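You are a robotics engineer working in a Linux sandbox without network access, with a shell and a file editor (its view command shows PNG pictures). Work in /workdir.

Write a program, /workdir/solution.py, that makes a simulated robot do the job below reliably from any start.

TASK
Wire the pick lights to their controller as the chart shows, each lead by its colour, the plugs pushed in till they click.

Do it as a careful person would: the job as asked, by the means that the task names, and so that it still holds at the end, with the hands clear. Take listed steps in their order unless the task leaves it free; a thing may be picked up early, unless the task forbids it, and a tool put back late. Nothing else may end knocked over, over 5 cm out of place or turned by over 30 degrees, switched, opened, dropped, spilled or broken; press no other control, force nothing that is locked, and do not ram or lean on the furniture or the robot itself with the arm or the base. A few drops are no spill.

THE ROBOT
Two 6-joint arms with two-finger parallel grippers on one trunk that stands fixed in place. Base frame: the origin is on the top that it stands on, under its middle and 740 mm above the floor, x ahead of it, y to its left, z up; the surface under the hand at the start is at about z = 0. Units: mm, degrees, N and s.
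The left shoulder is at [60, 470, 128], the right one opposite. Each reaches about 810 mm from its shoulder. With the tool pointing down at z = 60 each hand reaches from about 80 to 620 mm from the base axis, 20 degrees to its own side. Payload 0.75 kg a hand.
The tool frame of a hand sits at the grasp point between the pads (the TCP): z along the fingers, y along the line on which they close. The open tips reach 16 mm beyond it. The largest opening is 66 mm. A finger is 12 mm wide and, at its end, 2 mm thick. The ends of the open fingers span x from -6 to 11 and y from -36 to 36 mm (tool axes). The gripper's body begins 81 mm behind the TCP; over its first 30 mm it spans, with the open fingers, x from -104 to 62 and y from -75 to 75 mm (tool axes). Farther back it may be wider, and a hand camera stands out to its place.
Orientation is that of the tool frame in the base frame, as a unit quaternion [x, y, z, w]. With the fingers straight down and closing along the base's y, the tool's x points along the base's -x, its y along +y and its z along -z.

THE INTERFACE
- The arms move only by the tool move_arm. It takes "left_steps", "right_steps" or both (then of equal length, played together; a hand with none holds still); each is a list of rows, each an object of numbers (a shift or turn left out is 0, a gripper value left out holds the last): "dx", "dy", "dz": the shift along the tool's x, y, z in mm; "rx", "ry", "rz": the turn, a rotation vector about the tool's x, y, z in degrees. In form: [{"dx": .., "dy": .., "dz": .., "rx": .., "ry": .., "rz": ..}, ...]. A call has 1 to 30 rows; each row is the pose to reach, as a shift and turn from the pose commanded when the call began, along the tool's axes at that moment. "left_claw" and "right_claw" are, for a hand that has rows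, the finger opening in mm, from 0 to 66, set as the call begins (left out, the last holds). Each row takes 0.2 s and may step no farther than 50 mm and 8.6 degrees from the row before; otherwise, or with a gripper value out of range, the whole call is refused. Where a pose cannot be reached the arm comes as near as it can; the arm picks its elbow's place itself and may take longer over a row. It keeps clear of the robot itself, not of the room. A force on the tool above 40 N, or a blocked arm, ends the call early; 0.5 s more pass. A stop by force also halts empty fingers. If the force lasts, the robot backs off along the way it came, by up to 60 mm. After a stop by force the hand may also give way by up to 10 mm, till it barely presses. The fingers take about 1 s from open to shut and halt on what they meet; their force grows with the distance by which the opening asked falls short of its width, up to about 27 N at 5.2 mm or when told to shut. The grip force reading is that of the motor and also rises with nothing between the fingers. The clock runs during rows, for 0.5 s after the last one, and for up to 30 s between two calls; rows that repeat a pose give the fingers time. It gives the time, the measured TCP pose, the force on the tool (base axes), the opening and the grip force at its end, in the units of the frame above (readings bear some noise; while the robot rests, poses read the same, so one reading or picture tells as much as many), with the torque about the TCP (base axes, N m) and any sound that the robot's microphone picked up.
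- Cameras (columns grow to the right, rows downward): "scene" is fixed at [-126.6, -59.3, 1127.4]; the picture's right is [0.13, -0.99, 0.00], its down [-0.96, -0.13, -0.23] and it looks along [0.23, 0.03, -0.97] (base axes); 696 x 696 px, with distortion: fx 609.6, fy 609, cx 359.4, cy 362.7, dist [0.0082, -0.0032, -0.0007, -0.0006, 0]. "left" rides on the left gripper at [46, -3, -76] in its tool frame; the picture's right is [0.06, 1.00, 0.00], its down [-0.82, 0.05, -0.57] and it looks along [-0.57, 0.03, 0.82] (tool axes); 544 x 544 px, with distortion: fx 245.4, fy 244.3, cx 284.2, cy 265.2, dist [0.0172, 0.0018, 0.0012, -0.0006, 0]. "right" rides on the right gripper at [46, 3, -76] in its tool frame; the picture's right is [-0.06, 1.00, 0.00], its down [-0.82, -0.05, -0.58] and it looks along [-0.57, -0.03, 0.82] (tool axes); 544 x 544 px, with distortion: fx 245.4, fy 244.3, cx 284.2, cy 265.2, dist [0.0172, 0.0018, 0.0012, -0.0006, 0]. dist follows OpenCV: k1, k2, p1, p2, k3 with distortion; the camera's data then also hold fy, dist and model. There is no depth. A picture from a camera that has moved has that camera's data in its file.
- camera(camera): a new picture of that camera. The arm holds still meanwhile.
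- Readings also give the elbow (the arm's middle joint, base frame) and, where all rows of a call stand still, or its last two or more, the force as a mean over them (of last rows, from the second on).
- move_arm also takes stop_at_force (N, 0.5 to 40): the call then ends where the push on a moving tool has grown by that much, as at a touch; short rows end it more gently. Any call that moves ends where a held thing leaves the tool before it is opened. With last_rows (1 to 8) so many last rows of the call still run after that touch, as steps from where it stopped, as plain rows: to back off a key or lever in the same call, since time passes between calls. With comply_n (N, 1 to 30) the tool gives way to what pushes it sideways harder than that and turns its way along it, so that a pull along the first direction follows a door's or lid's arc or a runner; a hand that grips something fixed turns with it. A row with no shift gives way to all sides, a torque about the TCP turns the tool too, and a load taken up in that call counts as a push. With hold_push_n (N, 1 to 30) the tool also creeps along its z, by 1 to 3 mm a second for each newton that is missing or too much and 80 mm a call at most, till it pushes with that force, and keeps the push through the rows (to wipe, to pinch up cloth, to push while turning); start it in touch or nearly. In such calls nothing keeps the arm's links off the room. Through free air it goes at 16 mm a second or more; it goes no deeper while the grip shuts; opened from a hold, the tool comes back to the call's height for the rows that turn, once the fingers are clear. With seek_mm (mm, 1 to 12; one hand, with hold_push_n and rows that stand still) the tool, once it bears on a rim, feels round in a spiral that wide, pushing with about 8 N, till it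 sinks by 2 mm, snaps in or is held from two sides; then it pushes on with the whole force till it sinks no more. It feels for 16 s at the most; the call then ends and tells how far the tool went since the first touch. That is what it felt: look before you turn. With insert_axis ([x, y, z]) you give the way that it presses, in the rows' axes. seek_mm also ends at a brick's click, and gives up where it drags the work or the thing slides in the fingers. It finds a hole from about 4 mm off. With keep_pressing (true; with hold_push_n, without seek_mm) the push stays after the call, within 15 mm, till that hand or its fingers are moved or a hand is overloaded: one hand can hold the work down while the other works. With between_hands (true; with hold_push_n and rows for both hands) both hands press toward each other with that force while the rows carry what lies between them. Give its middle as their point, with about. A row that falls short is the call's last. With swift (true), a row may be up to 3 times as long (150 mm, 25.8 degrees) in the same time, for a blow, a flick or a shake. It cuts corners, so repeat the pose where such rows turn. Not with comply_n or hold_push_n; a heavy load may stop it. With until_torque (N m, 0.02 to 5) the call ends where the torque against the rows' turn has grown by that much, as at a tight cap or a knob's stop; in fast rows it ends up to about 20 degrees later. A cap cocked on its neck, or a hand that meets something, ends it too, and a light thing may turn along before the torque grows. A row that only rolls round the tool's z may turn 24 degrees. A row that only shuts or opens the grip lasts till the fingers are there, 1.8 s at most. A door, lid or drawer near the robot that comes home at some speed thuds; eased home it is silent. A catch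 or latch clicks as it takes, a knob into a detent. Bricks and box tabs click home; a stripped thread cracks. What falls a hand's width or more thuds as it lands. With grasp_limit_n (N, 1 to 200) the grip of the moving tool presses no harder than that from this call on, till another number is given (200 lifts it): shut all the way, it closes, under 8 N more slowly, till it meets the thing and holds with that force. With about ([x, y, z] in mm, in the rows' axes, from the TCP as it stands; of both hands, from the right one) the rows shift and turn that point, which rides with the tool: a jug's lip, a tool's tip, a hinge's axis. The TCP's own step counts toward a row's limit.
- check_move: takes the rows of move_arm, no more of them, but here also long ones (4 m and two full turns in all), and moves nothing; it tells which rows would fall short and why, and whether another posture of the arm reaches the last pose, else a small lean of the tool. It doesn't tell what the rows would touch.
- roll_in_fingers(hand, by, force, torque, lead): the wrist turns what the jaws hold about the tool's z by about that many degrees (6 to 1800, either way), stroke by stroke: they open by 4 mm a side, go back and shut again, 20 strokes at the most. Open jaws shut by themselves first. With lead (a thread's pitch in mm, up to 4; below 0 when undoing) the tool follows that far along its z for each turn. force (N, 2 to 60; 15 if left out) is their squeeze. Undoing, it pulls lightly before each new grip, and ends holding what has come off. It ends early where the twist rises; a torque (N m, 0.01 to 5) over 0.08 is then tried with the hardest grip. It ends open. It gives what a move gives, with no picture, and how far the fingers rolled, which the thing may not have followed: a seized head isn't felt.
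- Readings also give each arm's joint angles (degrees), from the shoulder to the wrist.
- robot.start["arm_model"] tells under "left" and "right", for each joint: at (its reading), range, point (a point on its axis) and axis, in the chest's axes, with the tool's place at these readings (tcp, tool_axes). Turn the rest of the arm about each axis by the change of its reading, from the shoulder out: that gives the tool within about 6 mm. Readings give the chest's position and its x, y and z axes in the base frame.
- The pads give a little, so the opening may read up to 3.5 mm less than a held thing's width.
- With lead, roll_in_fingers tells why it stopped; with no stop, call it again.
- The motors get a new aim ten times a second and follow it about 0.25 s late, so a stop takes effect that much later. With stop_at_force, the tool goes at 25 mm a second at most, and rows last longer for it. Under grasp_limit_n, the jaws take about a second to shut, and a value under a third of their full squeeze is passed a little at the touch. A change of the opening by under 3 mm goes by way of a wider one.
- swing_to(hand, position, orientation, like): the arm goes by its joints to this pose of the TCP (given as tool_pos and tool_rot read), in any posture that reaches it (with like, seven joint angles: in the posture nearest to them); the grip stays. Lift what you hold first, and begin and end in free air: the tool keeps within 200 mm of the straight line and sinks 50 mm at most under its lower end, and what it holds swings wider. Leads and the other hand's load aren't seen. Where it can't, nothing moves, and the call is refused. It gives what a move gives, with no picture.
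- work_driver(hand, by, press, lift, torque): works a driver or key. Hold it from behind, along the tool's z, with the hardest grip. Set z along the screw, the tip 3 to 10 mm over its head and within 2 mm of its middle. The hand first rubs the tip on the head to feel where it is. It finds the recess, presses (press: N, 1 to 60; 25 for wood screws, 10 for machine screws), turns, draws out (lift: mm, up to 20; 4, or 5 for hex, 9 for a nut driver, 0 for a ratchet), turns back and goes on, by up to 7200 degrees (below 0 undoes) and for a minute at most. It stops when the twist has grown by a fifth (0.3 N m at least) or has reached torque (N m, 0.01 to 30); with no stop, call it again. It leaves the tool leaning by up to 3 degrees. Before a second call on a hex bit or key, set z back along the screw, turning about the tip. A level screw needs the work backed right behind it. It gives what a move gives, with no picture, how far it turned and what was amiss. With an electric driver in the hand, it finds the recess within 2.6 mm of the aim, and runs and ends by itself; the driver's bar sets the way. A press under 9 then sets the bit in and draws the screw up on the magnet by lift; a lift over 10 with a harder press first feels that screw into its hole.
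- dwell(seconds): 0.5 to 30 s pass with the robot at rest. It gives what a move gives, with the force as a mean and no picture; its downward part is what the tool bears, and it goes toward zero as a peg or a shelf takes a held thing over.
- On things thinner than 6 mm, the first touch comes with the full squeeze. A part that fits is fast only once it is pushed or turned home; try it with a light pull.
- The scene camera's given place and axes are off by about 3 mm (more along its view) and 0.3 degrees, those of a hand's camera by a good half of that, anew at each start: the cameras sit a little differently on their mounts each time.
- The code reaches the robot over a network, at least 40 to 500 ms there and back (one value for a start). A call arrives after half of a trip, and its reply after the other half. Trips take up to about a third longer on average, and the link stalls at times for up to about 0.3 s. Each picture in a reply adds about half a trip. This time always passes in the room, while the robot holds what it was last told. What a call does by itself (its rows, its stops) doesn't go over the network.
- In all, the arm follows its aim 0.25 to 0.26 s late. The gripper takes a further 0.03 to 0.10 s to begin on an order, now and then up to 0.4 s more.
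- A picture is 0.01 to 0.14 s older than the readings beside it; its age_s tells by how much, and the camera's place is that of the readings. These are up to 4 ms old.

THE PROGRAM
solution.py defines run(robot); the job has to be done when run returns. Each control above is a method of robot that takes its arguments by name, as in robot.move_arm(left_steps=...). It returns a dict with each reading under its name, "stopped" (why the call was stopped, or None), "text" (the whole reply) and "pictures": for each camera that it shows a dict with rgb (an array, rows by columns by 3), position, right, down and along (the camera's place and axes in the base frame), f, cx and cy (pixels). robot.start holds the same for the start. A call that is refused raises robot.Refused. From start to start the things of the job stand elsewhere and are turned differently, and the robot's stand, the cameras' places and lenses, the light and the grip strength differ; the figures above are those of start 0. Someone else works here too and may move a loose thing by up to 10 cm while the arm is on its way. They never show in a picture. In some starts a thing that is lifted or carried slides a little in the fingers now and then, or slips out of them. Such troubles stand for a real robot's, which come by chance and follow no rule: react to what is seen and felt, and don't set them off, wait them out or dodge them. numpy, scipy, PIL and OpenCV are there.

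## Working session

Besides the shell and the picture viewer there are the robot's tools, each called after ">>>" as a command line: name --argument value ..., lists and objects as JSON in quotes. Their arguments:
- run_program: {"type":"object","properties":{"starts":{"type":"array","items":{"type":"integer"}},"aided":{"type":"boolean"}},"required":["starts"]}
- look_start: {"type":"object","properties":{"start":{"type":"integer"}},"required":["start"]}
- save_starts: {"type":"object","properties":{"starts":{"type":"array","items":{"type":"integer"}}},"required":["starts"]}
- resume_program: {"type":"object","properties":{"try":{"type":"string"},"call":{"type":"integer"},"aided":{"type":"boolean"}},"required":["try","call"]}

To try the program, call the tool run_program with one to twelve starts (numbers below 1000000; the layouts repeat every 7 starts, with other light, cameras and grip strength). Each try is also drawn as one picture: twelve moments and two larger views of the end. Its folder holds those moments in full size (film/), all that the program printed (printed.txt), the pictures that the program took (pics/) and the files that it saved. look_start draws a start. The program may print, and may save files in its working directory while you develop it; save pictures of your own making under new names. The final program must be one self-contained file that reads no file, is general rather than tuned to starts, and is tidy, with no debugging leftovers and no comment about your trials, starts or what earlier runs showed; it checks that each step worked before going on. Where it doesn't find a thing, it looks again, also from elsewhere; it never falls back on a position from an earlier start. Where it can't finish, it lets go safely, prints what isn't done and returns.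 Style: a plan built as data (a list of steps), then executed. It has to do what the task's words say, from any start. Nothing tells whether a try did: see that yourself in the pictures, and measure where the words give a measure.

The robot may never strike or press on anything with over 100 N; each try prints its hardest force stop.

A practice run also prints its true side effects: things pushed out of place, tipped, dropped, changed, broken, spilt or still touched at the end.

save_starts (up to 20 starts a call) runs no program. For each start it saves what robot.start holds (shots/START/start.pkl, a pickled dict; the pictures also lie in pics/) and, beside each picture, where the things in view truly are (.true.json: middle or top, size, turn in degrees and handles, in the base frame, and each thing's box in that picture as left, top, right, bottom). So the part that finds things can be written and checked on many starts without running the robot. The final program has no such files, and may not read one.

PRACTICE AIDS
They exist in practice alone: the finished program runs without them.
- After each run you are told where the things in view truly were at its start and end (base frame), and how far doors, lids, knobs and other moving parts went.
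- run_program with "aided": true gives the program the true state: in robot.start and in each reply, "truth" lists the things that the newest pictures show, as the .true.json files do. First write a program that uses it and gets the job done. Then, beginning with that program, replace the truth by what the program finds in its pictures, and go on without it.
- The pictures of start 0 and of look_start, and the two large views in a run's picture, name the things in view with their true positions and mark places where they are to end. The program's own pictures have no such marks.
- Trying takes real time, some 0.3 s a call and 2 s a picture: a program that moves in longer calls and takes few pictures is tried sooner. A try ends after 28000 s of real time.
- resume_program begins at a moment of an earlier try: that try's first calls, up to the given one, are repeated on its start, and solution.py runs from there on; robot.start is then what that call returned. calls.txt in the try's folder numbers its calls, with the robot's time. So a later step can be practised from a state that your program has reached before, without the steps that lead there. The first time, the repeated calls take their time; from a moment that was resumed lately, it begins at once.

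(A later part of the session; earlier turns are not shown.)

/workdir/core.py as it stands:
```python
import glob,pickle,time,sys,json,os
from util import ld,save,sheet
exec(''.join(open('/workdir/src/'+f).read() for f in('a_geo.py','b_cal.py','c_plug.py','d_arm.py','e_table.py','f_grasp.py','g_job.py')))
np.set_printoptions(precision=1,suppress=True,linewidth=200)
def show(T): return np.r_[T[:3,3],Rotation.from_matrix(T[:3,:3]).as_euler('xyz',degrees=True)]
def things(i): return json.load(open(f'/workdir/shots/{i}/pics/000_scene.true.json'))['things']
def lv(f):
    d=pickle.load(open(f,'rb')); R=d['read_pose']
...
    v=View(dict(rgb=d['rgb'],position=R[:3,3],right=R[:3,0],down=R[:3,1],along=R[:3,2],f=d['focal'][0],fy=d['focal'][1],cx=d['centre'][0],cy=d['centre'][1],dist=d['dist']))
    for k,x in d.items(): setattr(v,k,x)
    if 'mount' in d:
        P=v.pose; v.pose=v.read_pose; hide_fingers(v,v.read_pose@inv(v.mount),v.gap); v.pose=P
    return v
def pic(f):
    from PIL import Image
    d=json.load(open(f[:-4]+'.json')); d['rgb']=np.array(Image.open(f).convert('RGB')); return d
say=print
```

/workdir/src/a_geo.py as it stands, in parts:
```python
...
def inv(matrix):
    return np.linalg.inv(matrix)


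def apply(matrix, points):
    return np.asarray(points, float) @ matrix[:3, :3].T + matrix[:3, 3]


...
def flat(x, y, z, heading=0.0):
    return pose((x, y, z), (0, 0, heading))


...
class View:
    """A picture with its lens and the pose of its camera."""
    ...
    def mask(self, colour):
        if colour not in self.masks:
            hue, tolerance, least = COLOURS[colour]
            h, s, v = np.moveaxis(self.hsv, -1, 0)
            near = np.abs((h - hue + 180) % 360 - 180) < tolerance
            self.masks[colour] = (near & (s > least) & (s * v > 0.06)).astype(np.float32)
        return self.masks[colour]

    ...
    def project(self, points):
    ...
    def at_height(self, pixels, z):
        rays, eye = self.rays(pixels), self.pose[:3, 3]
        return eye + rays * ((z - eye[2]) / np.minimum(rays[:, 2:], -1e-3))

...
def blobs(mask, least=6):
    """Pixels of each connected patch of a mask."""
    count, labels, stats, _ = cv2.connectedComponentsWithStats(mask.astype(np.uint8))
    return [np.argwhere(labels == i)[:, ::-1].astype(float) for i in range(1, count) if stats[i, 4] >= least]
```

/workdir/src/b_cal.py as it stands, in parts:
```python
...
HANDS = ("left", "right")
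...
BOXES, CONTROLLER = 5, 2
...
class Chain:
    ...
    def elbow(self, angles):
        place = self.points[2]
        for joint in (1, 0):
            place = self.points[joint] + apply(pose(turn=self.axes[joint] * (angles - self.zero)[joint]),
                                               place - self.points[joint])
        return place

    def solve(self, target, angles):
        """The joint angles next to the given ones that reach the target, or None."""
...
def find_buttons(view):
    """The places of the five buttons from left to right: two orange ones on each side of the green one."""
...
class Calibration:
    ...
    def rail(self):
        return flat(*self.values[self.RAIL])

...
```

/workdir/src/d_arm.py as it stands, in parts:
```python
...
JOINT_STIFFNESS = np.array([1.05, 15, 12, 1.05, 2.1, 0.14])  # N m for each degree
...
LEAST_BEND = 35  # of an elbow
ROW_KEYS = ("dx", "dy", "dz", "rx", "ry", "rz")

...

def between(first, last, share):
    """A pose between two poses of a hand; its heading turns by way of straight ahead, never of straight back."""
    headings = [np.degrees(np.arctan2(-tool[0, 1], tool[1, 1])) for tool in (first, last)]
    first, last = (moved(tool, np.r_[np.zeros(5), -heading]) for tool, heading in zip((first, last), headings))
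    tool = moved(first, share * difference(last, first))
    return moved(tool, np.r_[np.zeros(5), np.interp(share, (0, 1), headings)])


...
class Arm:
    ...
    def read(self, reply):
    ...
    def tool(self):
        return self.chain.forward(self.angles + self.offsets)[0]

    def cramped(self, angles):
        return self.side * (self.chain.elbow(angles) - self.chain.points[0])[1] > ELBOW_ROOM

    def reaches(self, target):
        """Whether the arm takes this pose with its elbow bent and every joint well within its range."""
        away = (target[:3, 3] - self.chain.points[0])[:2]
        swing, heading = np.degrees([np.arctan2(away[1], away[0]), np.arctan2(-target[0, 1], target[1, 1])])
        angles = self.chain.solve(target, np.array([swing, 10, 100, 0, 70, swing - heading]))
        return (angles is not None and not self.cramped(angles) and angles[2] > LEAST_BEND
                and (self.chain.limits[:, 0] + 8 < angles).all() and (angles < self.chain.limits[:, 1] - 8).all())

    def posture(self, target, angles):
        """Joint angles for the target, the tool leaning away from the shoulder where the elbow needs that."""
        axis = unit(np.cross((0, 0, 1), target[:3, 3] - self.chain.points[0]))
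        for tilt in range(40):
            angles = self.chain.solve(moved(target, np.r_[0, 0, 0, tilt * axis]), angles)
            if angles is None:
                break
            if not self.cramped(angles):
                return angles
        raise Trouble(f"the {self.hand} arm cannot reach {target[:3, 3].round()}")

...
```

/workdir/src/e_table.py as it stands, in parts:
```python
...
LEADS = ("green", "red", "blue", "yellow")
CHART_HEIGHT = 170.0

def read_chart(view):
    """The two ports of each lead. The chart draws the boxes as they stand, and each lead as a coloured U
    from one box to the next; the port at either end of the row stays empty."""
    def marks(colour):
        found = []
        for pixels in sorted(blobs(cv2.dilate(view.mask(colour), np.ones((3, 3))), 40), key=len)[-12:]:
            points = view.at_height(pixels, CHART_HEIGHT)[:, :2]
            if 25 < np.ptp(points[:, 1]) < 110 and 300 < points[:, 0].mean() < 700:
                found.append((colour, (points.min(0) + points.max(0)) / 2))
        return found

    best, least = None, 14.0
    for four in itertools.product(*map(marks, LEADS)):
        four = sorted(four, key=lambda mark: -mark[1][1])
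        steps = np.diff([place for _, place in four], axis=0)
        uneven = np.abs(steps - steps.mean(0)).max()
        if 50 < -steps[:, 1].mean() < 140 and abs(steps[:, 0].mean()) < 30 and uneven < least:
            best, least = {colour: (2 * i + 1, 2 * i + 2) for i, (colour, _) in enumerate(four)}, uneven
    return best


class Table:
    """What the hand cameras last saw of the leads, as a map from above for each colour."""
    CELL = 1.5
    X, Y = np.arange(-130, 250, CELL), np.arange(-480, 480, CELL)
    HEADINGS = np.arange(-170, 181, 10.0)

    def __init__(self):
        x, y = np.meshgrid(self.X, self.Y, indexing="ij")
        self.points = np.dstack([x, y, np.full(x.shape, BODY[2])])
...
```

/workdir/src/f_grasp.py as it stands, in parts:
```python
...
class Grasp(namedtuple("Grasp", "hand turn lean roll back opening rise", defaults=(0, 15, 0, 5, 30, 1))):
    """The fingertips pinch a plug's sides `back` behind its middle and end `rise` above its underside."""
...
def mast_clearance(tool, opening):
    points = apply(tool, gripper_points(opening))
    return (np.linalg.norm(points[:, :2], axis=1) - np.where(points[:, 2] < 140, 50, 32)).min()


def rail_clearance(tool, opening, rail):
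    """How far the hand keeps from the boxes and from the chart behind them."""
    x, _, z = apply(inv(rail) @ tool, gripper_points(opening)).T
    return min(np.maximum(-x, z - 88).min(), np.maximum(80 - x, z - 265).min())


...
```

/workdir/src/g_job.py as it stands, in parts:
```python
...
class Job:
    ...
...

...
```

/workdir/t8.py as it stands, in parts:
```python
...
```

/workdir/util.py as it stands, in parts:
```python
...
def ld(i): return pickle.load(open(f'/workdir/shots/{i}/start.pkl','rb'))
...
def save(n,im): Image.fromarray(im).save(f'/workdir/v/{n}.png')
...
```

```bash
    """The grasp with its fingers set where no other lead lies under them or between them and the plug."""
    taken = np.max([view.mask(colour) for colour in LEADS], 0) * (1 - plug_patch(view, plug, 1.2))

    def cost(rank):
        back, opening, rise = PINCHES[rank]
        inner = 9 if back < BODY[0] else 5.5
        spots = [(x - back, side * y, 2.5 - BODY[2]) for x in range(-7, 8) for side in (-1, 1)
                 for y in np.arange(inner, opening / 2 + 3.5)]
        covered = sample(taken, view.project(apply(flat(*plug[:3, 3], heading_of(plug)), spots))[None]).sum()
        return rank + (min(covered, 4) + covered / 15 if rise > 3 else 2 * covered)

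    back, opening, rise = PINCHES[min(range(len(PINCHES)), key=cost)]
    return grasp._replace(back=back, opening=opening, rise=rise)


E
cat > src/g_job.py <<'E'
# ---------------------------------------------------------------- the job

Step = namedtuple("Step", "what action arguments tries")

TRAVEL_HEIGHT, CARRY_HEIGHT = 115.0, 72.0
SLACK = 250.0  # two plugs of a lead may lie this far apart without pulling at each other
LOOP_DEPTH = 165.0  # a wired lead lies within this distance of the boxes
SEATED_DEPTH = 11.3  # a plug's nose is at least this deep in its port once it has clicked
# Poses from which a hand looks at the boxes: box (from its own end of the rail), place, heading, lean, roll.
RAIL_LOOKS = [(0, (-70, 0, 100), 0, 8, 0), (0, (-60, -55, 70), 25, 22, 12), (1, (-75, 60, 70), -28, 0, 14),
              (1, (-50, 0, 58), 0, 15, 0), (2, (-75, 55, 75), -25, 20, -14), (2, (-60, 0, 60), 0, 10, 0),
              (2, (-75, -25, 70), 22, 0, 0)]
# Places from which a hand looks at the table, with its leans there.
TABLE_LOOKS = [((135, 175, 205), (12, -15)), ((165, 60, 190), (10, -20)), ((170, 320, 205), (5, -20, -40))]
# Where a plug's tip is aimed, from the middle of its port, try by try.
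AIMS = [(0, 0), (0, 0), (0, 0), (0, 1.3), (1.3, 0), (0, -1.3), (-1.3, 0), (0, 0)]


class Job:
    """The steps of the job. Each returns whether its aim is reached, or raises Trouble."""

    def __init__(self, robot):
        self.robot = robot
        self.arms = {hand: Arm(robot, hand, Chain(robot.start, hand)) for hand in HANDS}
        self.out = set(HANDS)  # the hands that are not parked
        self.table = Table()
        self.wiring = self.calibration = None
        self.held = None  # colour and grasp of the plug in a hand
        self.entered, self.clicked = {}, set()  # the ports that hold a plug, with its colour; those that clicked
        self.misses = 0

    # ------------------------------------------------------------ moving about

    def travel(self, arm, target, height=TRAVEL_HEIGHT, claw=None):
        """Goes up, across in front of the mast, and down to the target."""
        for hand in self.out - {arm.hand}:
            self.park(hand)
        self.out.add(arm.hand)
        first, last = raised(arm.tool, height), raised(target, height)
        way = [between(first, last, share) for share in np.linspace(0, 1, 7)[1:-1]]
        for tool in way:
            while mast_clearance(tool, arm.gap) < 25 and tool[0, 3] < 185:
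                tool[0, 3] += 5
        arm.go(first, *way, last, target, step=40, claw=claw)

    def park(self, hand):
        arm = self.arms[hand]
        if hand in self.out:
            others, self.out = self.out - {hand}, set()
            try:
                self.travel(arm, hand_pose((250, 430 * arm.side, 225)))
            finally:
                self.out |= others
            self.out.discard(hand)
        return True

    def usable(self, hand, tool, opening):
        return (mast_clearance(tool, opening) > 4 and rail_clearance(tool, opening, self.calibration.rail()) > 2
                and self.arms[hand].reaches(tool))

    # ------------------------------------------------------------ looking

    def overviews(self):
        """Pictures of the rail and the chart: from the scene camera, then from the hands."""
        yield View(self.robot.camera(camera="scene")["pictures"]["scene"])
        for arm, lean in itertools.product(self.arms.values(), (8, 22)):
            self.travel(arm, hand_pose((250, 170 * arm.side, 370), 0, lean, -20 * arm.side), claw=66)
            yield arm.look()

    def find_chart_and_rail(self):
        buttons = None
        for view in self.overviews():
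            self.wiring = self.wiring or read_chart(view)
            buttons = find_buttons(view) if buttons is None else buttons
            if self.wiring and buttons is not None:
                self.calibration = Calibration({hand: arm.chain for hand, arm in self.arms.items()}, buttons)
                for arm in self.arms.values():
                    arm.calibration = self.calibration
                say(self.wiring, self.calibration.values[24:])  #DBG
                return True
        return False

    def calibrate(self, hand):
        arm, good = self.arms[hand], 0
        for count, (x, y, z), heading, lean, roll in RAIL_LOOKS:
            box = self.calibration.box(count if hand == "left" else BOXES - 1 - count)
            target = box @ hand_pose((x, y * arm.side, z), heading * arm.side, lean, roll * arm.side)
            self.travel(arm, target, height=0 if good else TRAVEL_HEIGHT, claw=66)
            good += self.calibration.add(arm.look(), search=True)
        say(hand, good, self.calibration.values[self.calibration.ARM[hand]], self.calibration.values[24:])  #DBG
        self.look_at_table(arm, *TABLE_LOOKS[0])
        return good >= 5

    def look_at_table(self, arm, place, leans):
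        poses = [hand_pose(np.multiply(place, (1, arm.side, 1)), 0, lean) for lean in leans]
        self.travel(arm, poses[0], claw=66)
        for index, target in enumerate(poses):
            if index:
                arm.go(target)
            self.table.update(arm.look(), [self.seat(port) for port in self.entered])
        keepmap(self.table)  #DBG

    def loose_plugs(self, colour):
        return self.table.plugs(colour, self.loose_count(colour), self.calibration.rail()[2, 3])

    def loose_count(self, colour):
        return 2 - list(self.entered.values()).count(colour)

    def find_plugs(self, colour):
        """Looks for a lead's loose plugs from one place after another, till all of them are seen."""
        near = np.mean([plug[1, 3] for plug in self.loose_plugs(colour)] or [0])
        hands = sorted(HANDS, key=lambda hand: -self.arms[hand].side * near - 90 * (hand in self.out))
        for (place, leans), hand in itertools.product(TABLE_LOOKS, hands):
            self.look_at_table(self.arms[hand], place, leans)
            plugs = self.loose_plugs(colour)
            if len(plugs) == self.loose_count(colour):
                break
        if not plugs:
            raise Trouble(f"no loose {colour} plug is in sight")
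        return plugs

    def seat(self, port, depth=NOSE):
        """The pose of a plug whose nose is so deep in a port."""
        return self.calibration.port(port) @ pose((depth - TIP, 0, 0))

    def depth_in(self, arm, colour, port):
        """Looks how deep a plug of that colour is in a port; None if there is none in it."""
        self.travel(arm, pose((-14, 0, 24)) @ Grasp(arm.hand).tool(self.seat(port)), height=CARRY_HEIGHT, claw=40)
        view = arm.look()
        fit = max((fit_plug([view], colour, self.seat(port, depth), (4, 1, 1, 3, 4, 3)) for depth in (NOSE, 6)),
                  key=lambda fit: fit.share)
        tip = apply(inv(self.calibration.port(port)) @ fit.pose, (TIP, 0, 0))
        say("   in port", port, tip, "%.2f" % fit.share, "clicked" if port in self.clicked else "")  #DBG
        if fit.share > 0.3 and tip[0] > 1.5 and np.abs(tip[1:]).max() < 4:
            self.entered[port] = colour
            return tip[0]
        self.entered.pop(port, None)
        self.clicked.discard(port)
        return None

    # ------------------------------------------------------------ choosing

    def grasps(self, plug, port=None):
        """The grasps that can take this plug, the handiest first; with a port, those that can also plug it in."""
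        places = [plug] + ([] if port is None else [self.seat(port)])
        stretch = lambda hand: max(np.linalg.norm(place[:3, 3] - self.arms[hand].chain.points[0]) for place in places)
        for tilt, hand in itertools.product(TILTS, sorted(HANDS, key=stretch)):
            grasp = Grasp(hand, *tilt)
            if (port is None or self.serves(grasp, port)) and self.usable(hand, grasp.tool(plug), grasp.opening):
                yield grasp

    def serves(self, grasp, port):
        return grasp.firm and self.usable(grasp.hand, grasp.carried(self.seat(port)), 2 * BODY[1])

    def in_loop(self, colour, places, margin=0):
        """Which of the places lie where the lead of that colour will lie once it is wired."""
        left, right = (apply(inv(self.calibration.port(port)), places) for port in self.wiring[colour])
        return (left[..., 0] > -LOOP_DEPTH - margin) & (left[..., 1] < 20 + margin) & (right[..., 1] > -20 - margin)

    def spot(self, colour, plug, grasp, near, port=None, avoid=()):
        """A free place next to `near` where this grasp can lay the plug down: within reach of its lead's
        other end, outside the loops of the leads to avoid, and such that it can then go into the port."""
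        grid = np.array(list(itertools.product(range(10, 171, 10), range(-400, 401, 10), range(-60, 61, 20))), float)
        places, turns = np.c_[grid[:, :2], np.full(len(grid), self.calibration.rail()[2, 3] + BODY[2])], grid[:, 2]
        ways = np.c_[np.cos(np.radians(turns)), np.sin(np.radians(turns)), 0 * turns]
        room = self.table.room(colour, plug)(places[:, None] + ways[:, None] * np.arange(-24, 25, 6)[:, None]).min(1)
        cost = np.linalg.norm(places - near, axis=1) + np.abs(turns) + 8 * np.maximum(0, 24 - room)
        for other in avoid:
            cost += 1000 * self.in_loop(other, places, 30)
        for other in self.wiring[colour]:
            if other in self.entered:
                cost += 1000 * (np.linalg.norm(places - self.seat(other)[:3, 3], axis=1) > SLACK)
        arm, fallback = self.arms[grasp.hand], None
        within = np.linalg.norm((places - arm.chain.points[0])[:, :2], axis=1) < 600
        for index in np.flatnonzero(within)[np.argsort(cost[within])][:400]:
            place = flat(*places[index], turns[index])
            if self.usable(grasp.hand, raised(grasp.carried(place), 0), 40):
                if port is None or any(self.serves(Grasp(hand), port) and self.usable(hand, Grasp(hand).tool(place), 60)
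                                       for hand in HANDS):
                    return place
                fallback = place if fallback is None else fallback
        if fallback is None:
            raise Trouble(f"there is no place for the {colour} plug")
        return fallback

    # ------------------------------------------------------------ handling a plug

    def pick(self, colour, plug, grasp):
        """Takes a plug from the table; returns the grasp as it came to be and the plug's pose in the hand."""
        arm, level = self.arms[grasp.hand], self.calibration.rail()[2, 3]
        say("  pick", colour, show(plug), grasp)  #DBG
        self.travel(arm, pose((0, 0, 42)) @ grasp.tool(plug), claw=44)
        views = [arm.look()]
        self.table.update(views[0], [self.seat(port) for port in self.entered])
        near = [seen for seen in self.loose_plugs(colour) if np.linalg.norm(difference(seen, plug)[:3]) < 25]
        fits = [fit_plug(views, colour, guess, (5, 5, 1.5, 5, 5, 12)) for guess in near + [plug]]
        fit = max(fits, key=lambda fit: fit.share)
        say("   hover", show(fit.pose), "%.2f" % fit.share)  #DBG
        if fit.share < 0.35:
            raise Trouble(f"the {colour} plug is no longer where it was seen")
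        grasp = free_pinch(views[0], fit.pose, grasp)
        if not self.usable(grasp.hand, grasp.tool(fit.pose), grasp.opening):
            grasp = next((free_pinch(views[0], fit.pose, other) for other in self.grasps(fit.pose)
                          if other.hand == grasp.hand), None)
            if grasp is None:
                raise Trouble(f"the {colour} plug is out of this hand's reach")
        arm.go(grasp.tool(fit.pose @ pose((-10, 0, 14))), step=12, claw=grasp.opening, hold=1)
        views.append(arm.look())
        fit = fit_plug(views, colour, flat(*fit.pose[:2, 3], level + BODY[2], heading_of(fit.pose)), (5, 5, 1.5, 5, 5, 5))
        say("   near", show(fit.pose), "%.2f" % fit.share, grasp)  #DBG
        if fit.share < 0.35:
            raise Trouble(f"the {colour} plug has moved")
        arm.go(grasp.tool(fit.pose @ pose((0, 0, 5))), grasp.tool(fit.pose), step=4)
        arm.grip(0)
        if not (4 < arm.gap < 12 if grasp.back > BODY[0] else 11 < arm.gap < 17.5):
            raise Trouble(f"the fingers did not close on the {colour} plug")
        self.held = colour, grasp
        in_hand = inv(arm.tool) @ fit.pose
        in_hand[1, 3] = 0
        in_hand[:3, :3] = (inv(grasp.carried(fit.pose)) @ flat(0, 0, 0, heading_of(fit.pose)))[:3, :3]
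        arm.go(pose(fit.pose[:3, :3] @ (-6, 0, 0) + (0, 0, 28)) @ arm.tool, step=12)
        return grasp, self.see_in_hand(arm, arm.look(), colour, in_hand)

    def see_in_hand(self, arm, view, colour, in_hand):
        """The held plug's pose in the tool's frame, or None where the picture does not show it well."""
        if arm.gap < 4:
            raise Trouble(f"the {colour} plug has slipped out of the fingers")
        fit = fit_plug([view], colour, view.tool @ in_hand, (4, 3, 4, 2, 8, 3))
        say("   in hand", show(inv(view.tool @ in_hand) @ fit.pose), "tips", apply(inv(fit.pose) @ view.tool, FINGER_TIP), "%.2f" % fit.share)  #DBG
        return inv(view.tool) @ fit.pose if fit.share > 0.35 else None

    def lay_down(self, place):
        _, grasp = self.held
        arm, target = self.arms[grasp.hand], grasp._replace(rise=grasp.rise + 1).carried(place)
        say("  lay down", show(place))  #DBG
        self.travel(arm, pose((0, 0, 15)) @ target, height=CARRY_HEIGHT)
        arm.go(target, step=5)
        self.release(arm)

    def release(self, arm):
        arm.grip(26)
        self.held = None
        arm.go(pose((0, 0, 25)) @ arm.tool, step=12)

    def can_insert(self, arm, in_hand, port):
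        if in_hand is None:
            return False
        back, _, height = apply(inv(in_hand), FINGER_TIP)
        return -12.5 < back < 2 and height < -0.5 and self.usable(arm.hand, self.seat(port) @ inv(in_hand), arm.gap)

    def push(self, arm, in_hand, port, forces, aim=(0, 0)):
        """Pushes the plug into its port harder and harder till it clicks; returns where its tip has come."""
        mouth = self.calibration.port(port)
        tip = lambda: apply(inv(mouth) @ arm.tool @ in_hand, (TIP, 0, 0))
        for force in forces:
            if not arm.clicked:
                depth = min(tip()[0] + 1.5, NOSE)
                arm.press(self.seat(port, depth) @ pose((0, *aim)) @ inv(in_hand), mouth, force)
                say("      tip", tip())  #DBG
        if arm.clicked:
            self.clicked.add(port)
        return tip()

    def insert(self, arm, colour, in_hand, port):
        """Brings the held plug's nose into the port and pushes; returns whether it went in."""
        at = lambda depth, aim=(0, 0): self.seat(port, depth) @ pose((0, *aim)) @ inv(in_hand)
        self.travel(arm, at(-30), height=CARRY_HEIGHT)
        correction = np.zeros(2)
        for aim in AIMS:
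            arm.go(at(-15, correction), step=5)
            view = arm.look()
            self.calibration.add(view)
            in_hand = self.see_in_hand(arm, view, colour, in_hand)
            if not self.can_insert(arm, in_hand, port):
                break
            arm.clicked = False
            arm.go(at(-10, aim + correction), at(1.5, aim + correction), step=3)
            touch = self.push(arm, in_hand, port, ())
            say("   touch", port, aim, correction, touch)  #DBG
            if self.push(arm, in_hand, port, (5, 7, 9), aim + correction / 2)[0] > 3:
                self.entered[port] = colour
                self.push(arm, in_hand, port, range(11, 24, 2), aim)
                arm.press(arm.tool, self.seat(port), 0)
                self.release(arm)
                return True
            correction = np.clip(correction + 0.7 * (aim - touch[1:]), -3, 3)
            arm.press(pose(-4 * self.seat(port)[:3, 0]) @ arm.tool, self.seat(port), -1)
        arm.go(pose(-15 * self.seat(port)[:3, 0]) @ arm.tool, step=8)
        return False

    def shove(self, arm, port, depth):
        """Pushes home a plug that is in its port, with the fingers on its boot and against the back of its body."""
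        grasp, plug = Grasp(arm.hand, lean=20, back=BODY[0] + 7, opening=22, rise=0), self.seat(port, depth)
        arm.go(grasp.tool(plug @ pose((-10, 0, 16))), step=12, claw=grasp.opening, hold=1)
        arm.go(grasp.tool(plug), step=4)
        arm.grip(0)
        arm.clicked = False
        self.push(arm, inv(arm.tool) @ plug, port, range(10, 31, 3))
        arm.press(arm.tool, plug, 0)
        self.release(arm)

    def let_go(self):
        """After trouble: lays down what a hand still holds, opens it and lifts it clear."""
        for hand in list(self.out):
            arm = self.arms[hand]
            if self.held and self.held[1].hand == hand and arm.gap > 4:
                colour, grasp = self.held
                plug = flat(*arm.tool[:3, 3])
                if not any(np.linalg.norm(difference(self.seat(port), plug)[:3]) < 25 for port in self.entered):
                    self.held = None
                    arm.go(pose((-20 * (plug[0, 3] > 150), 0, 0)) @ arm.tool, step=8)
                    self.held = colour, grasp
                    self.lay_down(self.spot(colour, plug, grasp, plug[:3, 3]))
                    continue
            if arm.tool[2, 3] < TRAVEL_HEIGHT:
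                self.release(arm)
        self.held = None

    # ------------------------------------------------------------ the steps for a lead

    def make_room(self, colour, earlier):
        """Moves the loose plugs of other leads from where this lead is going to lie, one in each go."""
        for other in LEADS:
            if other != colour and any(self.in_loop(colour, plug[:3, 3]) for plug in self.loose_plugs(other)):
                for plug in self.find_plugs(other):
                    if self.in_loop(colour, plug[:3, 3]):
                        self.move(other, plug, plug[:3, 3], avoid=earlier[other])
                        self.find_plugs(other)
                        return False
        return True

    def move(self, colour, plug, near, port=None, avoid=()):
        options = list(itertools.islice(self.grasps(plug), 12))
        if not options:
            raise Trouble(f"no hand can take the {colour} plug")
        grasp, _ = self.pick(colour, plug, options[self.misses // 2 % len(options)])
        self.lay_down(self.spot(colour, plug, grasp, near, port, avoid))

    def nearest_arm(self, port):
        return self.arms[HANDS[int(self.seat(port)[1, 3] < 0)]]

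    def plug_in(self, colour, port):
        """One go at a port: a plug is brought within reach, or it is plugged in and checked."""
        arm = self.nearest_arm(port)
        if port not in self.entered:
            plugs = self.find_plugs(colour)
            plug, front = plugs[0 if port == min(self.wiring[colour]) else -1], self.seat(port, -65)[:3, 3]
            grasp = next(self.grasps(plug, port), None)
            if grasp is None:
                self.move(colour, plug, front, port)
                return False
            grasp, in_hand = self.pick(colour, plug, grasp)
            arm = self.arms[grasp.hand]
            if not (grasp.firm and self.can_insert(arm, in_hand, port) and self.insert(arm, colour, in_hand, port)):
                self.lay_down(self.spot(colour, plug, grasp, front, port))
                return False
        depth = self.depth_in(arm, colour, port)
        if depth is not None and (port not in self.clicked or depth < SEATED_DEPTH):
            self.shove(arm, port, depth)
            depth = self.depth_in(arm, colour, port)
        return depth is not None and depth >= SEATED_DEPTH and port in self.clicked

    def wiring_plan(self):
        """The steps for all leads. A lead is wired once no loose plug lies in its place, and a long way is
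        gone late, when the leads that it crosses are fast; the plug that goes ahead comes first."""
        plugs = {colour: np.reshape([plug[:3, 3] for plug in self.loose_plugs(colour)], (-1, 3)) for colour in LEADS}
        ways = {colour: np.mean([self.seat(port)[1, 3] for port in self.wiring[colour]])
                - plugs[colour][:, 1].sum() / max(1, len(plugs[colour])) for colour in LEADS}
        order = min(itertools.permutations(LEADS), key=lambda order: sum(
            self.in_loop(first, plugs[later]).sum() + abs(ways[first]) / 200
            for first, later in itertools.combinations(order, 2)))
        earlier = {colour: order[:order.index(colour)] for colour in order}
        plan = []
        for colour in order:
            plan.append(Step(f"make room for the {colour} lead", self.make_room, (colour, earlier), 6))
            plan += [Step(f"plug the {colour} lead into port {port + 1} from the left", self.plug_in, (colour, port), 9)
                     for port in sorted(self.wiring[colour], reverse=bool(ways[colour] < 0))]
        return plan


def carry_out(job, plan):
    """Runs each step till it has worked or its tries are used up; returns the steps that are not done."""
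    undone = []
    for step in plan:
        say("STEP", step.what)  #DBG
        job.misses = 0
        for _ in range(step.tries):
            try:
                if step.action(*step.arguments):
                    break
            except (Trouble, job.robot.Refused) as trouble:
                say("TROUBLE", trouble)  #DBG
                job.misses += 1
                with contextlib.suppress(Trouble, job.robot.Refused):
                    job.let_go()
        else:
            undone.append(step)
    return undone


def run(robot):
    job = Job(robot)
    parking = [Step(f"park the {hand} hand", job.park, (hand,), 3) for hand in HANDS]
    preparation = parking + [Step("find the chart and the boxes", job.find_chart_and_rail, (), 2)]
    calibration = [Step(f"measure the boxes with the {hand} hand", job.calibrate, (hand,), 3) for hand in HANDS[::-1]]
    undone = carry_out(job, preparation) or carry_out(job, calibration)
    if undone:
        print("Not done: no lead is wired.")
    else:
        plan = job.wiring_plan()
        carry_out(job, plan)
        checks = [step for step in plan if step.action == job.plug_in]
        undone = carry_out(job, sorted(checks, key=lambda step: step.arguments[1], reverse=True))
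    undone += carry_out(job, parking)
    for step in undone:
        print(f"Not done: {step.what}.")
    if not undone:
        print("All four leads are wired as the chart shows; every plug has clicked.")
    summary(job)  #DBG
E
sed -i 's/^import itertools$/import contextlib\nimport itertools/' src/a_geo.py
cat > src/dev.py <<'E'
import pickle, time, sys
np.set_printoptions(precision=1,suppress=True,linewidth=200)
OUT=open('log.txt','w'); LOG=[]; NV=[0]; LINES=[]
def say(*a):
    print(*a,file=OUT,flush=True); LINES.append(' '.join(map(str,a)))
def note(s,target,force=None):
    r=s.reply; f=sys._getframe(2); tag=f.f_code.co_name+('<'+f.f_back.f_code.co_name if f.f_code.co_name=='travel' else '')
    extra=[l for l in r['text'].split('\n') if not l.startswith(('left_','right_','chest','time_s','left joints','right joints','hardest','stops so'))]
    LOG.append(dict(hand=s.hand,tag=tag,target=target,tool=s.tool,lead=s.lead,angles=s.angles,force=force,F=s.force,gap=s.gap,t=r['time_s'],extra=extra))
    say('%.0f'%r['time_s'],s.hand[0],tag,'' if force is None else force,target[:3,3].round(),'err',difference(s.tool,target),'F',s.force.round(),'gap',s.gap,*['!! '+e[:200] for e in extra])
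def keep(v):
    d={k:getattr(v,k) for k in('pose','read_pose','focal','centre','dist','hand','angles','gap','mount','tool') if hasattr(v,k)}; d['png']=cv2.imencode('.png',v.rgb)[1]
    pickle.dump(d,open('v%03d.pkl'%NV[0],'wb')); v.n=NV[0]; say('   view',NV[0]); NV[0]+=1
def keepmap(t):
    m=t.maps; im=np.dstack([m['blue'],m['green']*.7+m['yellow'],m['red']+m['yellow']])[::-1,::-1]
    cv2.imwrite('map%03d.png'%(NV[0]-1),(im.clip(0,1)*255).astype(np.uint8))
def show(T): return np.r_[T[:3,3],Rotation.from_matrix(T[:3,:3]).as_euler('xyz',degrees=True)]
def summary(job):
    pickle.dump(LOG,open('log.pkl','wb'))
    c=lambda w:sum(w in l for l in LINES)
    print('picks',c('  pick '),'touches',c('   touch'),'shoves',c(' shove ')//3,'troubles',c('TROUBLE'),'views',NV[0])


E
cat > build.sh <<'E'
cd /workdir/src; cat a_geo.py b_cal.py c_plug.py d_arm.py dev.py e_table.py f_grasp.py g_job.py "$@" > ../solution.py; python3 -m py_compile ../solution.py
E
python3 - <<'E'
s=open('/workdir/core.py').read()
s=s.replace("('a_geo.py','b_cal.py','c_plug.py','d_arm.py')","('a_geo.py','b_cal.py','c_plug.py','d_arm.py','e_table.py','f_grasp.py','g_job.py')")
s=s.replace("d=pickle.load(open(f,'rb')); R=d['read_pose']","d=pickle.load(open(f,'rb')); R=d['read_pose']\n    if 'png' in d: d['rgb']=cv2.imdecode(d.pop('png'),1)")
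s+="say=print\n"
open('/workdir/core.py','w').write(s)
E
sh build.sh; cat > t8.py <<'E'
from core import *
for i in range(20):
    s=ld(i); v=View(s['pictures']['scene']); w=read_chart(v); print(i,w and ''.join(c[0] for c in w),find_buttons(v) is not None,end=' | ')
print()
class R: start=ld(0); Refused=KeyError
job=Job(R); job.wiring=read_chart(View(R.start['pictures']['scene']))
B=np.array([[276,y-26] for y in (300,140,-30,-200,-360)],float)
job.calibration=Calibration({h:a.chain for h,a in job.arms.items()},B)
for p in range(1,9):
    out=[]
    for h in HANDS:
        T=Grasp(h).carried(job.seat(p)); a=job.arms[h]
        away=(T[:3,3]-a.chain.points[0])[:2]; sw=np.degrees(np.arctan2(away[1],away[0])); q=a.chain.solve(T,np.array([sw,10,100,0,70,sw]))
        out.append((job.serves(Grasp(h),p),q if q is None else q.round()))
    print(p,out,'%.1f'%rail_clearance(T,16,job.calibration.rail()))
for i in range(7):
    for c in LEADS:
        P=sorted([flat(*t['centre'][:2],6.5,t['yaw']+90) for t in things(i) if t['name']==c+' plug'],key=lambda p:-p[1,3])
        for p,port in zip(P,job.wiring[c]):
            t=time.time(); g=next(job.grasps(p,port),None); g2=g or next(job.grasps(p),None)
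            if g is None or g[1:4]!=(0,15,0): print(i,c,show(p)[[0,1,5]],port,'direct' if g else 'relay',g2 and g2[:4],'%.1f'%(time.time()-t))
E
python3 t8.py
```

```text
0 grby True | 1 grby True | 2 None True | 3 grby True | 4 None False | 5 grby True | 6 grby True | 7 grby True | 8 None True | 9 grby True | 10 grby True | 11 grby True | 12 None False | 13 None True | 14 None False | 15 None True | 16 None False | 17 None True | 18 None True | 19 None True | 
1 [(np.True_, array([ 62., -13., 143., -19.,  44.,  75.])), (False, None)] 9.9
2 [(np.True_, array([ 71.,   5., 123., -19.,  49.,  83.])), (False, None)] 9.9
3 [(np.True_, array([ 74.,  12., 112., -18.,  53.,  84.])), (np.False_, array([ 80.,  63.,  21., -15.,  93.,  79.]))] 9.9
4 [(np.True_, array([ 78.,  31.,  81., -16.,  65.,  84.])), (np.True_, array([ 78.,  30.,  83., -16.,  64.,  84.]))] 9.9
5 [(np.True_, array([ 79.,  42.,  62., -15.,  74.,  83.])), (np.True_, array([ 76.,  21.,  98., -17.,  58.,  85.]))] 9.9
6 [(False, None), (np.True_, array([ 71.,   3., 125., -19.,  49.,  83.]))] 9.9
7 [(False, None), (np.True_, array([ 67.,  -5., 135., -19.,  46.,  80.]))] 9.9
8 [(False, None), (np.True_, array([ 53., -23., 152., -17.,  43.,  65.]))] 9.9
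0 red [208. -21. -35.] 3 direct ('left', 0, 25, 0) 0.0
0 blue [ 69. 261. -11.] 5 relay ('left', 0, -5, 0) 0.2
0 blue [ 51. 173. -11.] 6 relay ('right', 0, 6, 20) 0.3
1 green [135.  13. -21.] 2 direct ('left', 0, 15, -10) 0.0
1 red [ 207. -185.   -4.] 3 relay ('right', 0, 15, 0) 0.1
1 blue [143. 189. -17.] 6 relay ('left', 0, 15, 0) 0.1
1 yellow [ 102. -346.   -7.] 8 direct ('right', 0, 25, 0) 0.0
2 red [113. -36.  13.] 3 relay ('right', 0, 6, 10) 0.0
2 blue [175. 196.  -1.] 6 relay ('left', 0, 15, 0) 0.1
3 green [207. 106. -39.] 1 direct ('left', 0, 25, 0) 0.0
3 blue [ 75. 184.  14.] 5 relay ('left', 0, -5, 0) 0.2
3 blue [97. 96. 14.] 6 relay ('left', 0, 6, 0) 0.1
4 green [103.  67.  -9.] 2 relay ('left', 0, -5, 0) 0.1
4 blue [ 13. 243.   5.] 5 relay None 0.9
4 blue [ 21. 153.   5.] 6 relay ('right', 0, -20, 20) 0.4
5 green [ 99.  27. -28.] 2 relay ('left', 180, 15, 10) 0.1
5 blue [ 60. 237.   5.] 5 relay ('left', 0, -20, 0) 0.3
5 blue [ 67. 147.   5.] 6 relay ('left', 0, -5, 0) 0.1
5 yellow [ 101. -343.    2.] 8 direct ('right', 0, 25, 0) 0.0
6 red [ 94. -98.  26.] 3 relay ('right', 0, 15, 0) 0.1
6 blue [  5. 245.  37.] 5 relay ('right', 0, 25, 30) 0.4
6 blue [ 59. 173.  37.] 6 direct ('right', 0, 15, 10) 0.0
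6 yellow [ 122. -347.   -6.] 8 direct ('right', 0, 25, 0) 0.0
```

```bash
cd /workdir; cat > t9.py <<'E'
from core import *
ims=[]
for i in range(20):
    im=cv2.resize(ld(i)['pictures']['scene']['rgb'],(300,300),interpolation=cv2.INTER_AREA); cv2.putText(im,str(i),(5,20),0,0.7,(255,255,0),2); ims.append(im)
save('s',np.vstack([np.hstack(ims[i:i+5]) for i in range(0,20,5)]))
for i in (2,4,8,13,15,17,18,19):
    v=View(ld(i)['pictures']['scene']); out=[]
    for colour in LEADS:
        for pixels in sorted(blobs(cv2.dilate(v.mask(colour), np.ones((3, 3))), 20), key=len)[-12:]:
            p=v.at_height(pixels,170)[:,:2]
            if 330<p[:,0].mean()<700 and abs(p[:,1].mean())<300: out.append('%s(%d,%d w%d n%d)'%(colour[0],*p.mean(0),np.ptp(p[:,1]),len(p)))
    print(i,*out)
E
python3 t9.py
```

```text
2 g(416,59 w15 n29) r(430,4 w81 n325) b(423,-77 w77 n358) y(415,-157 w67 n389)
4 g(395,202 w14 n25) g(361,138 w12 n25) r(379,113 w31 n92) b(379,6 w84 n417) y(379,-74 w74 n452)
8 g(361,223 w13 n107) g(362,179 w24 n112) r(363,120 w66 n298) b(369,35 w70 n275) y(372,-45 w64 n217)
13 g(370,56 w15 n22) r(428,40 w17 n31) r(376,-7 w60 n205) b(370,-79 w76 n304) y(354,-157 w67 n332)
15 r(345,85 w6 n49) b(347,19 w26 n91) y(367,-65 w43 n337)
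17 g(471,4 w8 n31) g(459,-40 w11 n43) r(432,-95 w72 n271) b(419,-205 w35 n114) b(420,-159 w36 n150) y(413,-240 w25 n94) y(400,-279 w39 n95)
18 g(378,173 w8 n21) g(408,172 w7 n51) g(400,218 w11 n83) r(392,113 w62 n282) b(395,3 w18 n107) b(391,49 w29 n136) y(393,-77 w18 n91) y(392,-33 w18 n114)
19 g(355,36 w13 n26) r(340,-49 w92 n267) b(403,-173 w19 n30) b(385,-120 w24 n41) b(334,-118 w66 n127) y(349,-193 w54 n93)
```

View /workdir/v/s.png

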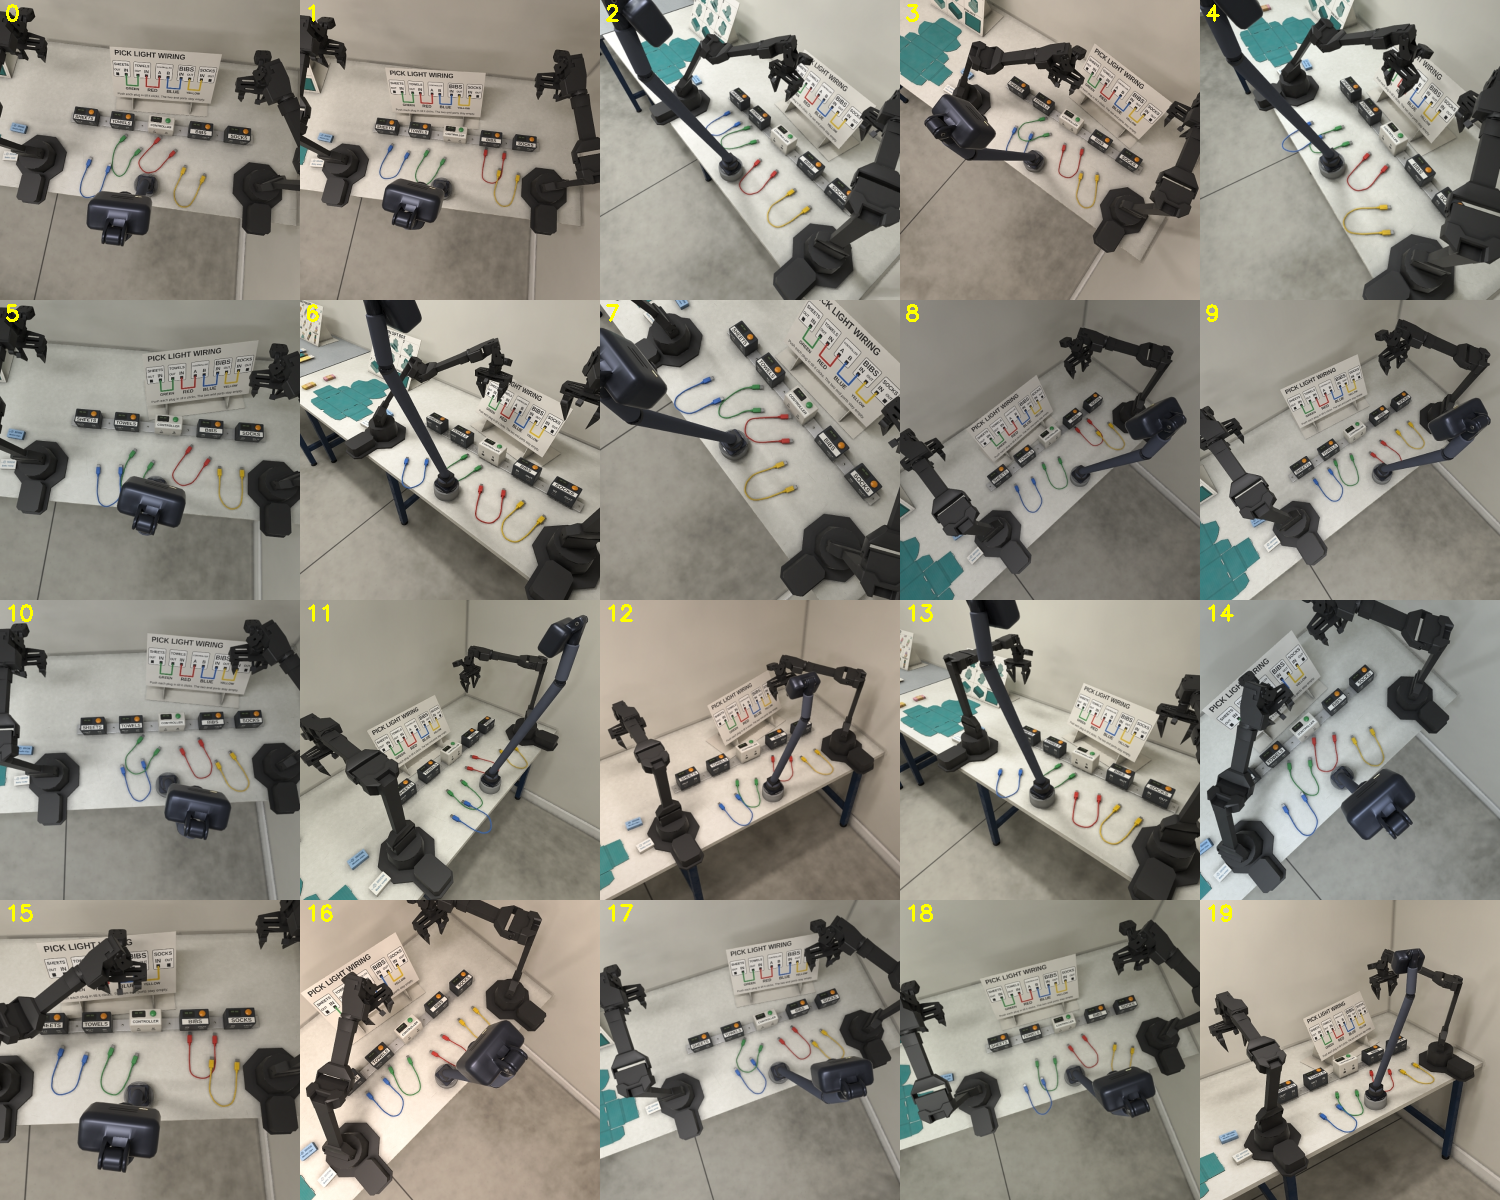

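```bash
cd /workdir; cat > t9.py <<'E'
from core import *
ims=[]
for i in (13,11,19,6):
    v=View(ld(i)['pictures']['scene']); c=v.project(np.array([0,0,90.])).astype(int); im=cv2.resize(v.rgb[c[1]-70:c[1]+70,c[0]-50:c[0]+50],None,fx=4,fy=4,interpolation=2)
    for z,r in((0,48),(40,48),(80,32),(120,22),(200,22)):
        t=np.linspace(0,6.3,40); p=(v.project(np.c_[r*np.cos(t),r*np.sin(t),z+0*t])-c+(50,70))*4
        cv2.polylines(im,[p.astype(np.int32)],False,(255,0,0),1)
    ims.append(im)
save('s',np.hstack(ims))
E
python3 t9.py
```

```text
(no output)
```

View /workdir/v/s.png

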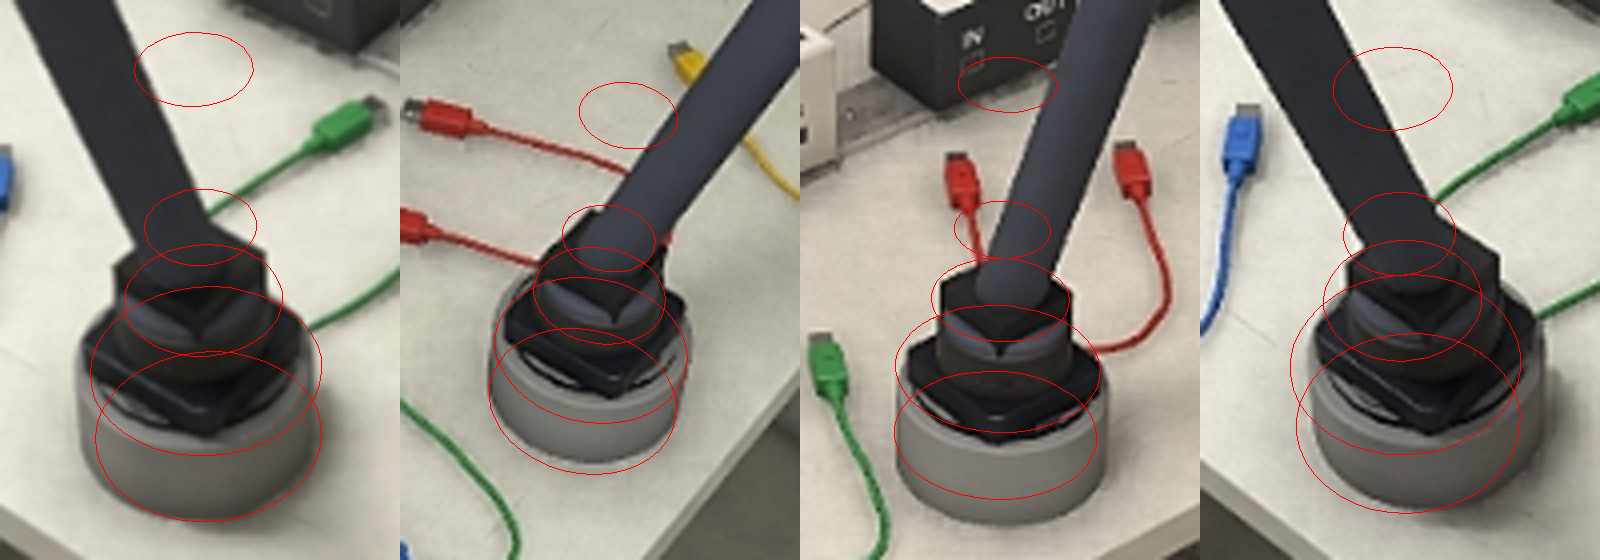

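```bash
cd /workdir; python3 - <<'E'
s=open('src/f_grasp.py').read()
s=s.replace("np.where(points[:, 2] < 140, 50, 32)","np.interp(points[:, 2], (60, 70, 110, 130), (52, 38, 38, 25))")
open('src/f_grasp.py','w').write(s)
s=open('src/d_arm.py').read()
s=s.replace("ELBOW_ROOM = 72  # how far an elbow may swing out sideways beyond its shoulder","ELBOW_ROOM = {\"left\": 180, \"right\": 72}  # how far an elbow may swing out sideways; on the right is a wall")
s=s.replace("> ELBOW_ROOM\n","> ELBOW_ROOM[self.hand]\n")
a=s.index("        away = (target[:3, 3]"); b=s.index("    def posture(")
s=s[:a]+'''        x, y, _ = apply(target, (0, 0, -WRIST)) - self.chain.points[0]
        swing = np.degrees(np.arctan2(y, x))
        seed = np.array([-self.side * swing, 10, 100, 0, 65, -self.side * (swing - hand_heading(target))])
        angles = self.chain.solve(target, seed)
        return (angles is not None and np.abs(angles - seed).max() < 80 and not self.cramped(angles)
                and angles[2] > LEAST_BEND and (np.abs(angles - self.chain.limits.T) > 8).all()
                and (self.chain.limits[:, 0] < angles).all() and (angles < self.chain.limits[:, 1]).all())

'''+s[b:]
s=s.replace("ROW_KEYS =","WRIST = 197  # how far the wrist lies behind the grasp point\nROW_KEYS =")
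s=s.replace('''def between(first''','''def hand_heading(tool):
    return np.degrees(np.arctan2(-tool[0, 1], tool[1, 1]))


def between(first''').replace("headings = [np.degrees(np.arctan2(-tool[0, 1], tool[1, 1])) for tool in (first, last)]","headings = hand_heading(first), hand_heading(last)")
open('src/d_arm.py','w').write(s)
s=open('src/e_table.py').read()
a=s.index("def read_chart"); b=s.index("class Table")
s=s[:a]+'''def read_chart(view, buttons):
    """The two ports of each lead. The chart behind the rail draws the boxes as they stand, and each lead
    as a coloured U from one box to the next; the port at either end of the row stays empty."""
    places = {}
    for colour in LEADS:
        pixels = np.argwhere(view.mask(colour) * view.free)[:, ::-1]
        points = view.at_height(pixels, CHART_HEIGHT)[:, :2] - buttons[CONTROLLER] if len(pixels) else pixels
        points = points[(np.abs(points - (230, 0)) < (200, 400)).all(1)]
        if len(points) < 8:
            return None
        places[colour] = np.median(points, 0)
    order = sorted(LEADS, key=lambda colour: -places[colour][1])
    steps = np.abs(np.diff([places[colour] for colour in order], axis=0))
    if steps[:, 0].max() < 70 and 35 < steps[:, 1].min() and steps[:, 1].max() < 170:
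        return {colour: (2 * i + 1, 2 * i + 2) for i, colour in enumerate(order)}
    return None


'''+s[b:]
open('src/e_table.py','w').write(s)
s=open('src/g_job.py').read()
s=s.replace('''            self.wiring = self.wiring or read_chart(view)
            buttons = find_buttons(view) if buttons is None else buttons
            if self.wiring and buttons is not None:
''','''            buttons = find_buttons(view) if buttons is None else buttons
            self.wiring = None if buttons is None else read_chart(view, buttons)
            if self.wiring:
''')
open('src/g_job.py','w').write(s)
s=open('t8.py').read()
s=s.replace("w=read_chart(v);","b=find_buttons(v); w=read_chart(v,b if b is not None else np.tile([276.,-56],(5,1)));").replace("job.wiring=read_chart(View(R.start['pictures']['scene']))","job.wiring=dict(zip(LEADS,((1,2),(3,4),(5,6),(7,8))))")
a=s.index("for p in range(1,9)"); b=s.index("for i in range(7)"); s=s[:a]+"print([[int(job.serves(Grasp(h),p)) for p in range(1,9)] for h in HANDS]); ch=job.arms['left'].chain; print(apply(inv(ch.tool),ch.points))\n"+s[b:]
open('t8.py','w').write(s)
E
python3 t8.py
```

```text
0 grby True | 1 grby True | 2 grby True | 3 grby True | 4 None False | 5 grby True | 6 grby True | 7 grby True | 8 grby True | 9 grby True | 10 grby True | 11 grby True | 12 None False | 13 grby True | 14 None False | 15 None True | 16 None False | 17 grby True | 18 grby True | 19 grby True | 
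[[1, 1, 1, 1, 1, 0, 0, 0], [0, 0, 0, 1, 1, 1, 1, 1]]
[[ 334.3   -2.2  171.7]
 [ 335.    -2.1  123.7]
 [ 299.2   -1.  -180. ]
 [  99.7   -0.3 -193.3]
 [  -0.1    0.1 -199.8]
 [   0.     0.   -95. ]]
0 red [208. -21. -35.] 3 direct ('left', 0, 25, 0) 0.0
0 blue [ 51. 173. -11.] 6 relay ('left', 0, 15, 0) 0.1
1 red [ 207. -185.   -4.] 3 relay ('right', 0, 15, 0) 0.1
1 blue [143. 189. -17.] 6 relay ('left', 0, 15, 0) 0.1
1 yellow [ 102. -346.   -7.] 8 direct ('right', 0, 25, 0) 0.0
2 red [113. -36.  13.] 3 direct ('left', 0, 15, 10) 0.0
2 blue [175. 196.  -1.] 6 relay ('left', 0, 15, 0) 0.1
3 green [207. 106. -39.] 1 direct ('left', 0, 25, 0) 0.0
4 green [103.  67.  -9.] 2 direct ('left', 0, 15, -10) 0.0
4 blue [ 21. 153.   5.] 6 relay ('left', 0, 15, 0) 0.1
5 green [ 99.  27. -28.] 2 relay ('left', 0, -5, 0) 0.1
5 blue [ 67. 147.   5.] 6 direct ('right', 0, 15, 10) 0.0
5 yellow [ 101. -343.    2.] 8 direct ('right', 0, 25, 0) 0.0
6 red [ 94. -98.  26.] 3 relay ('right', 0, 15, 0) 0.0
6 blue [ 59. 173.  37.] 6 direct ('right', 0, 15, 10) 0.0
6 yellow [ 122. -347.   -6.] 8 direct ('right', 0, 25, 0) 0.0
```

```bash
cd /workdir; cat >> t8.py <<'E'
a=job.arms['right']; T=Grasp('right',0,25).tool(flat(102,-346,6.5,-7)); x,y,_=apply(T,(0,0,-WRIST))-a.chain.points[0]; sw=np.degrees(np.arctan2(y,x)); q=a.chain.solve(T,np.array([sw,10,100,0,65,sw+7])); print(q,a.chain.elbow(q),a.chain.points[0])
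E
python3 t8.py | tail -1
```

```text
[110.2 -20.5 160.3 -27.2  55.3 135.8] [  76.8 -516.1  429.9] [  59.9 -470.    79.9]
```

```bash
cd /workdir; python3 - <<'E'
s=open('src/g_job.py').read()
s=s.replace('''        return (mast_clearance(tool, opening) > 4 and rail_clearance(tool, opening, self.calibration.rail()) > 2
                and self.arms[hand].reaches(tool))''','''        arm = self.arms[hand]
        return (arm.side * tool[1, 3] > -CROSSING and mast_clearance(tool, opening) > 4
                and rail_clearance(tool, opening, self.calibration.rail()) > 2 and arm.reaches(tool))''')
s=s.replace("SLACK =","CROSSING = 110.0  # how far a hand may go past the mast\nSLACK =",1)
open('src/g_job.py','w').write(s)
E
sh build.sh
```

```text
(no output)
```

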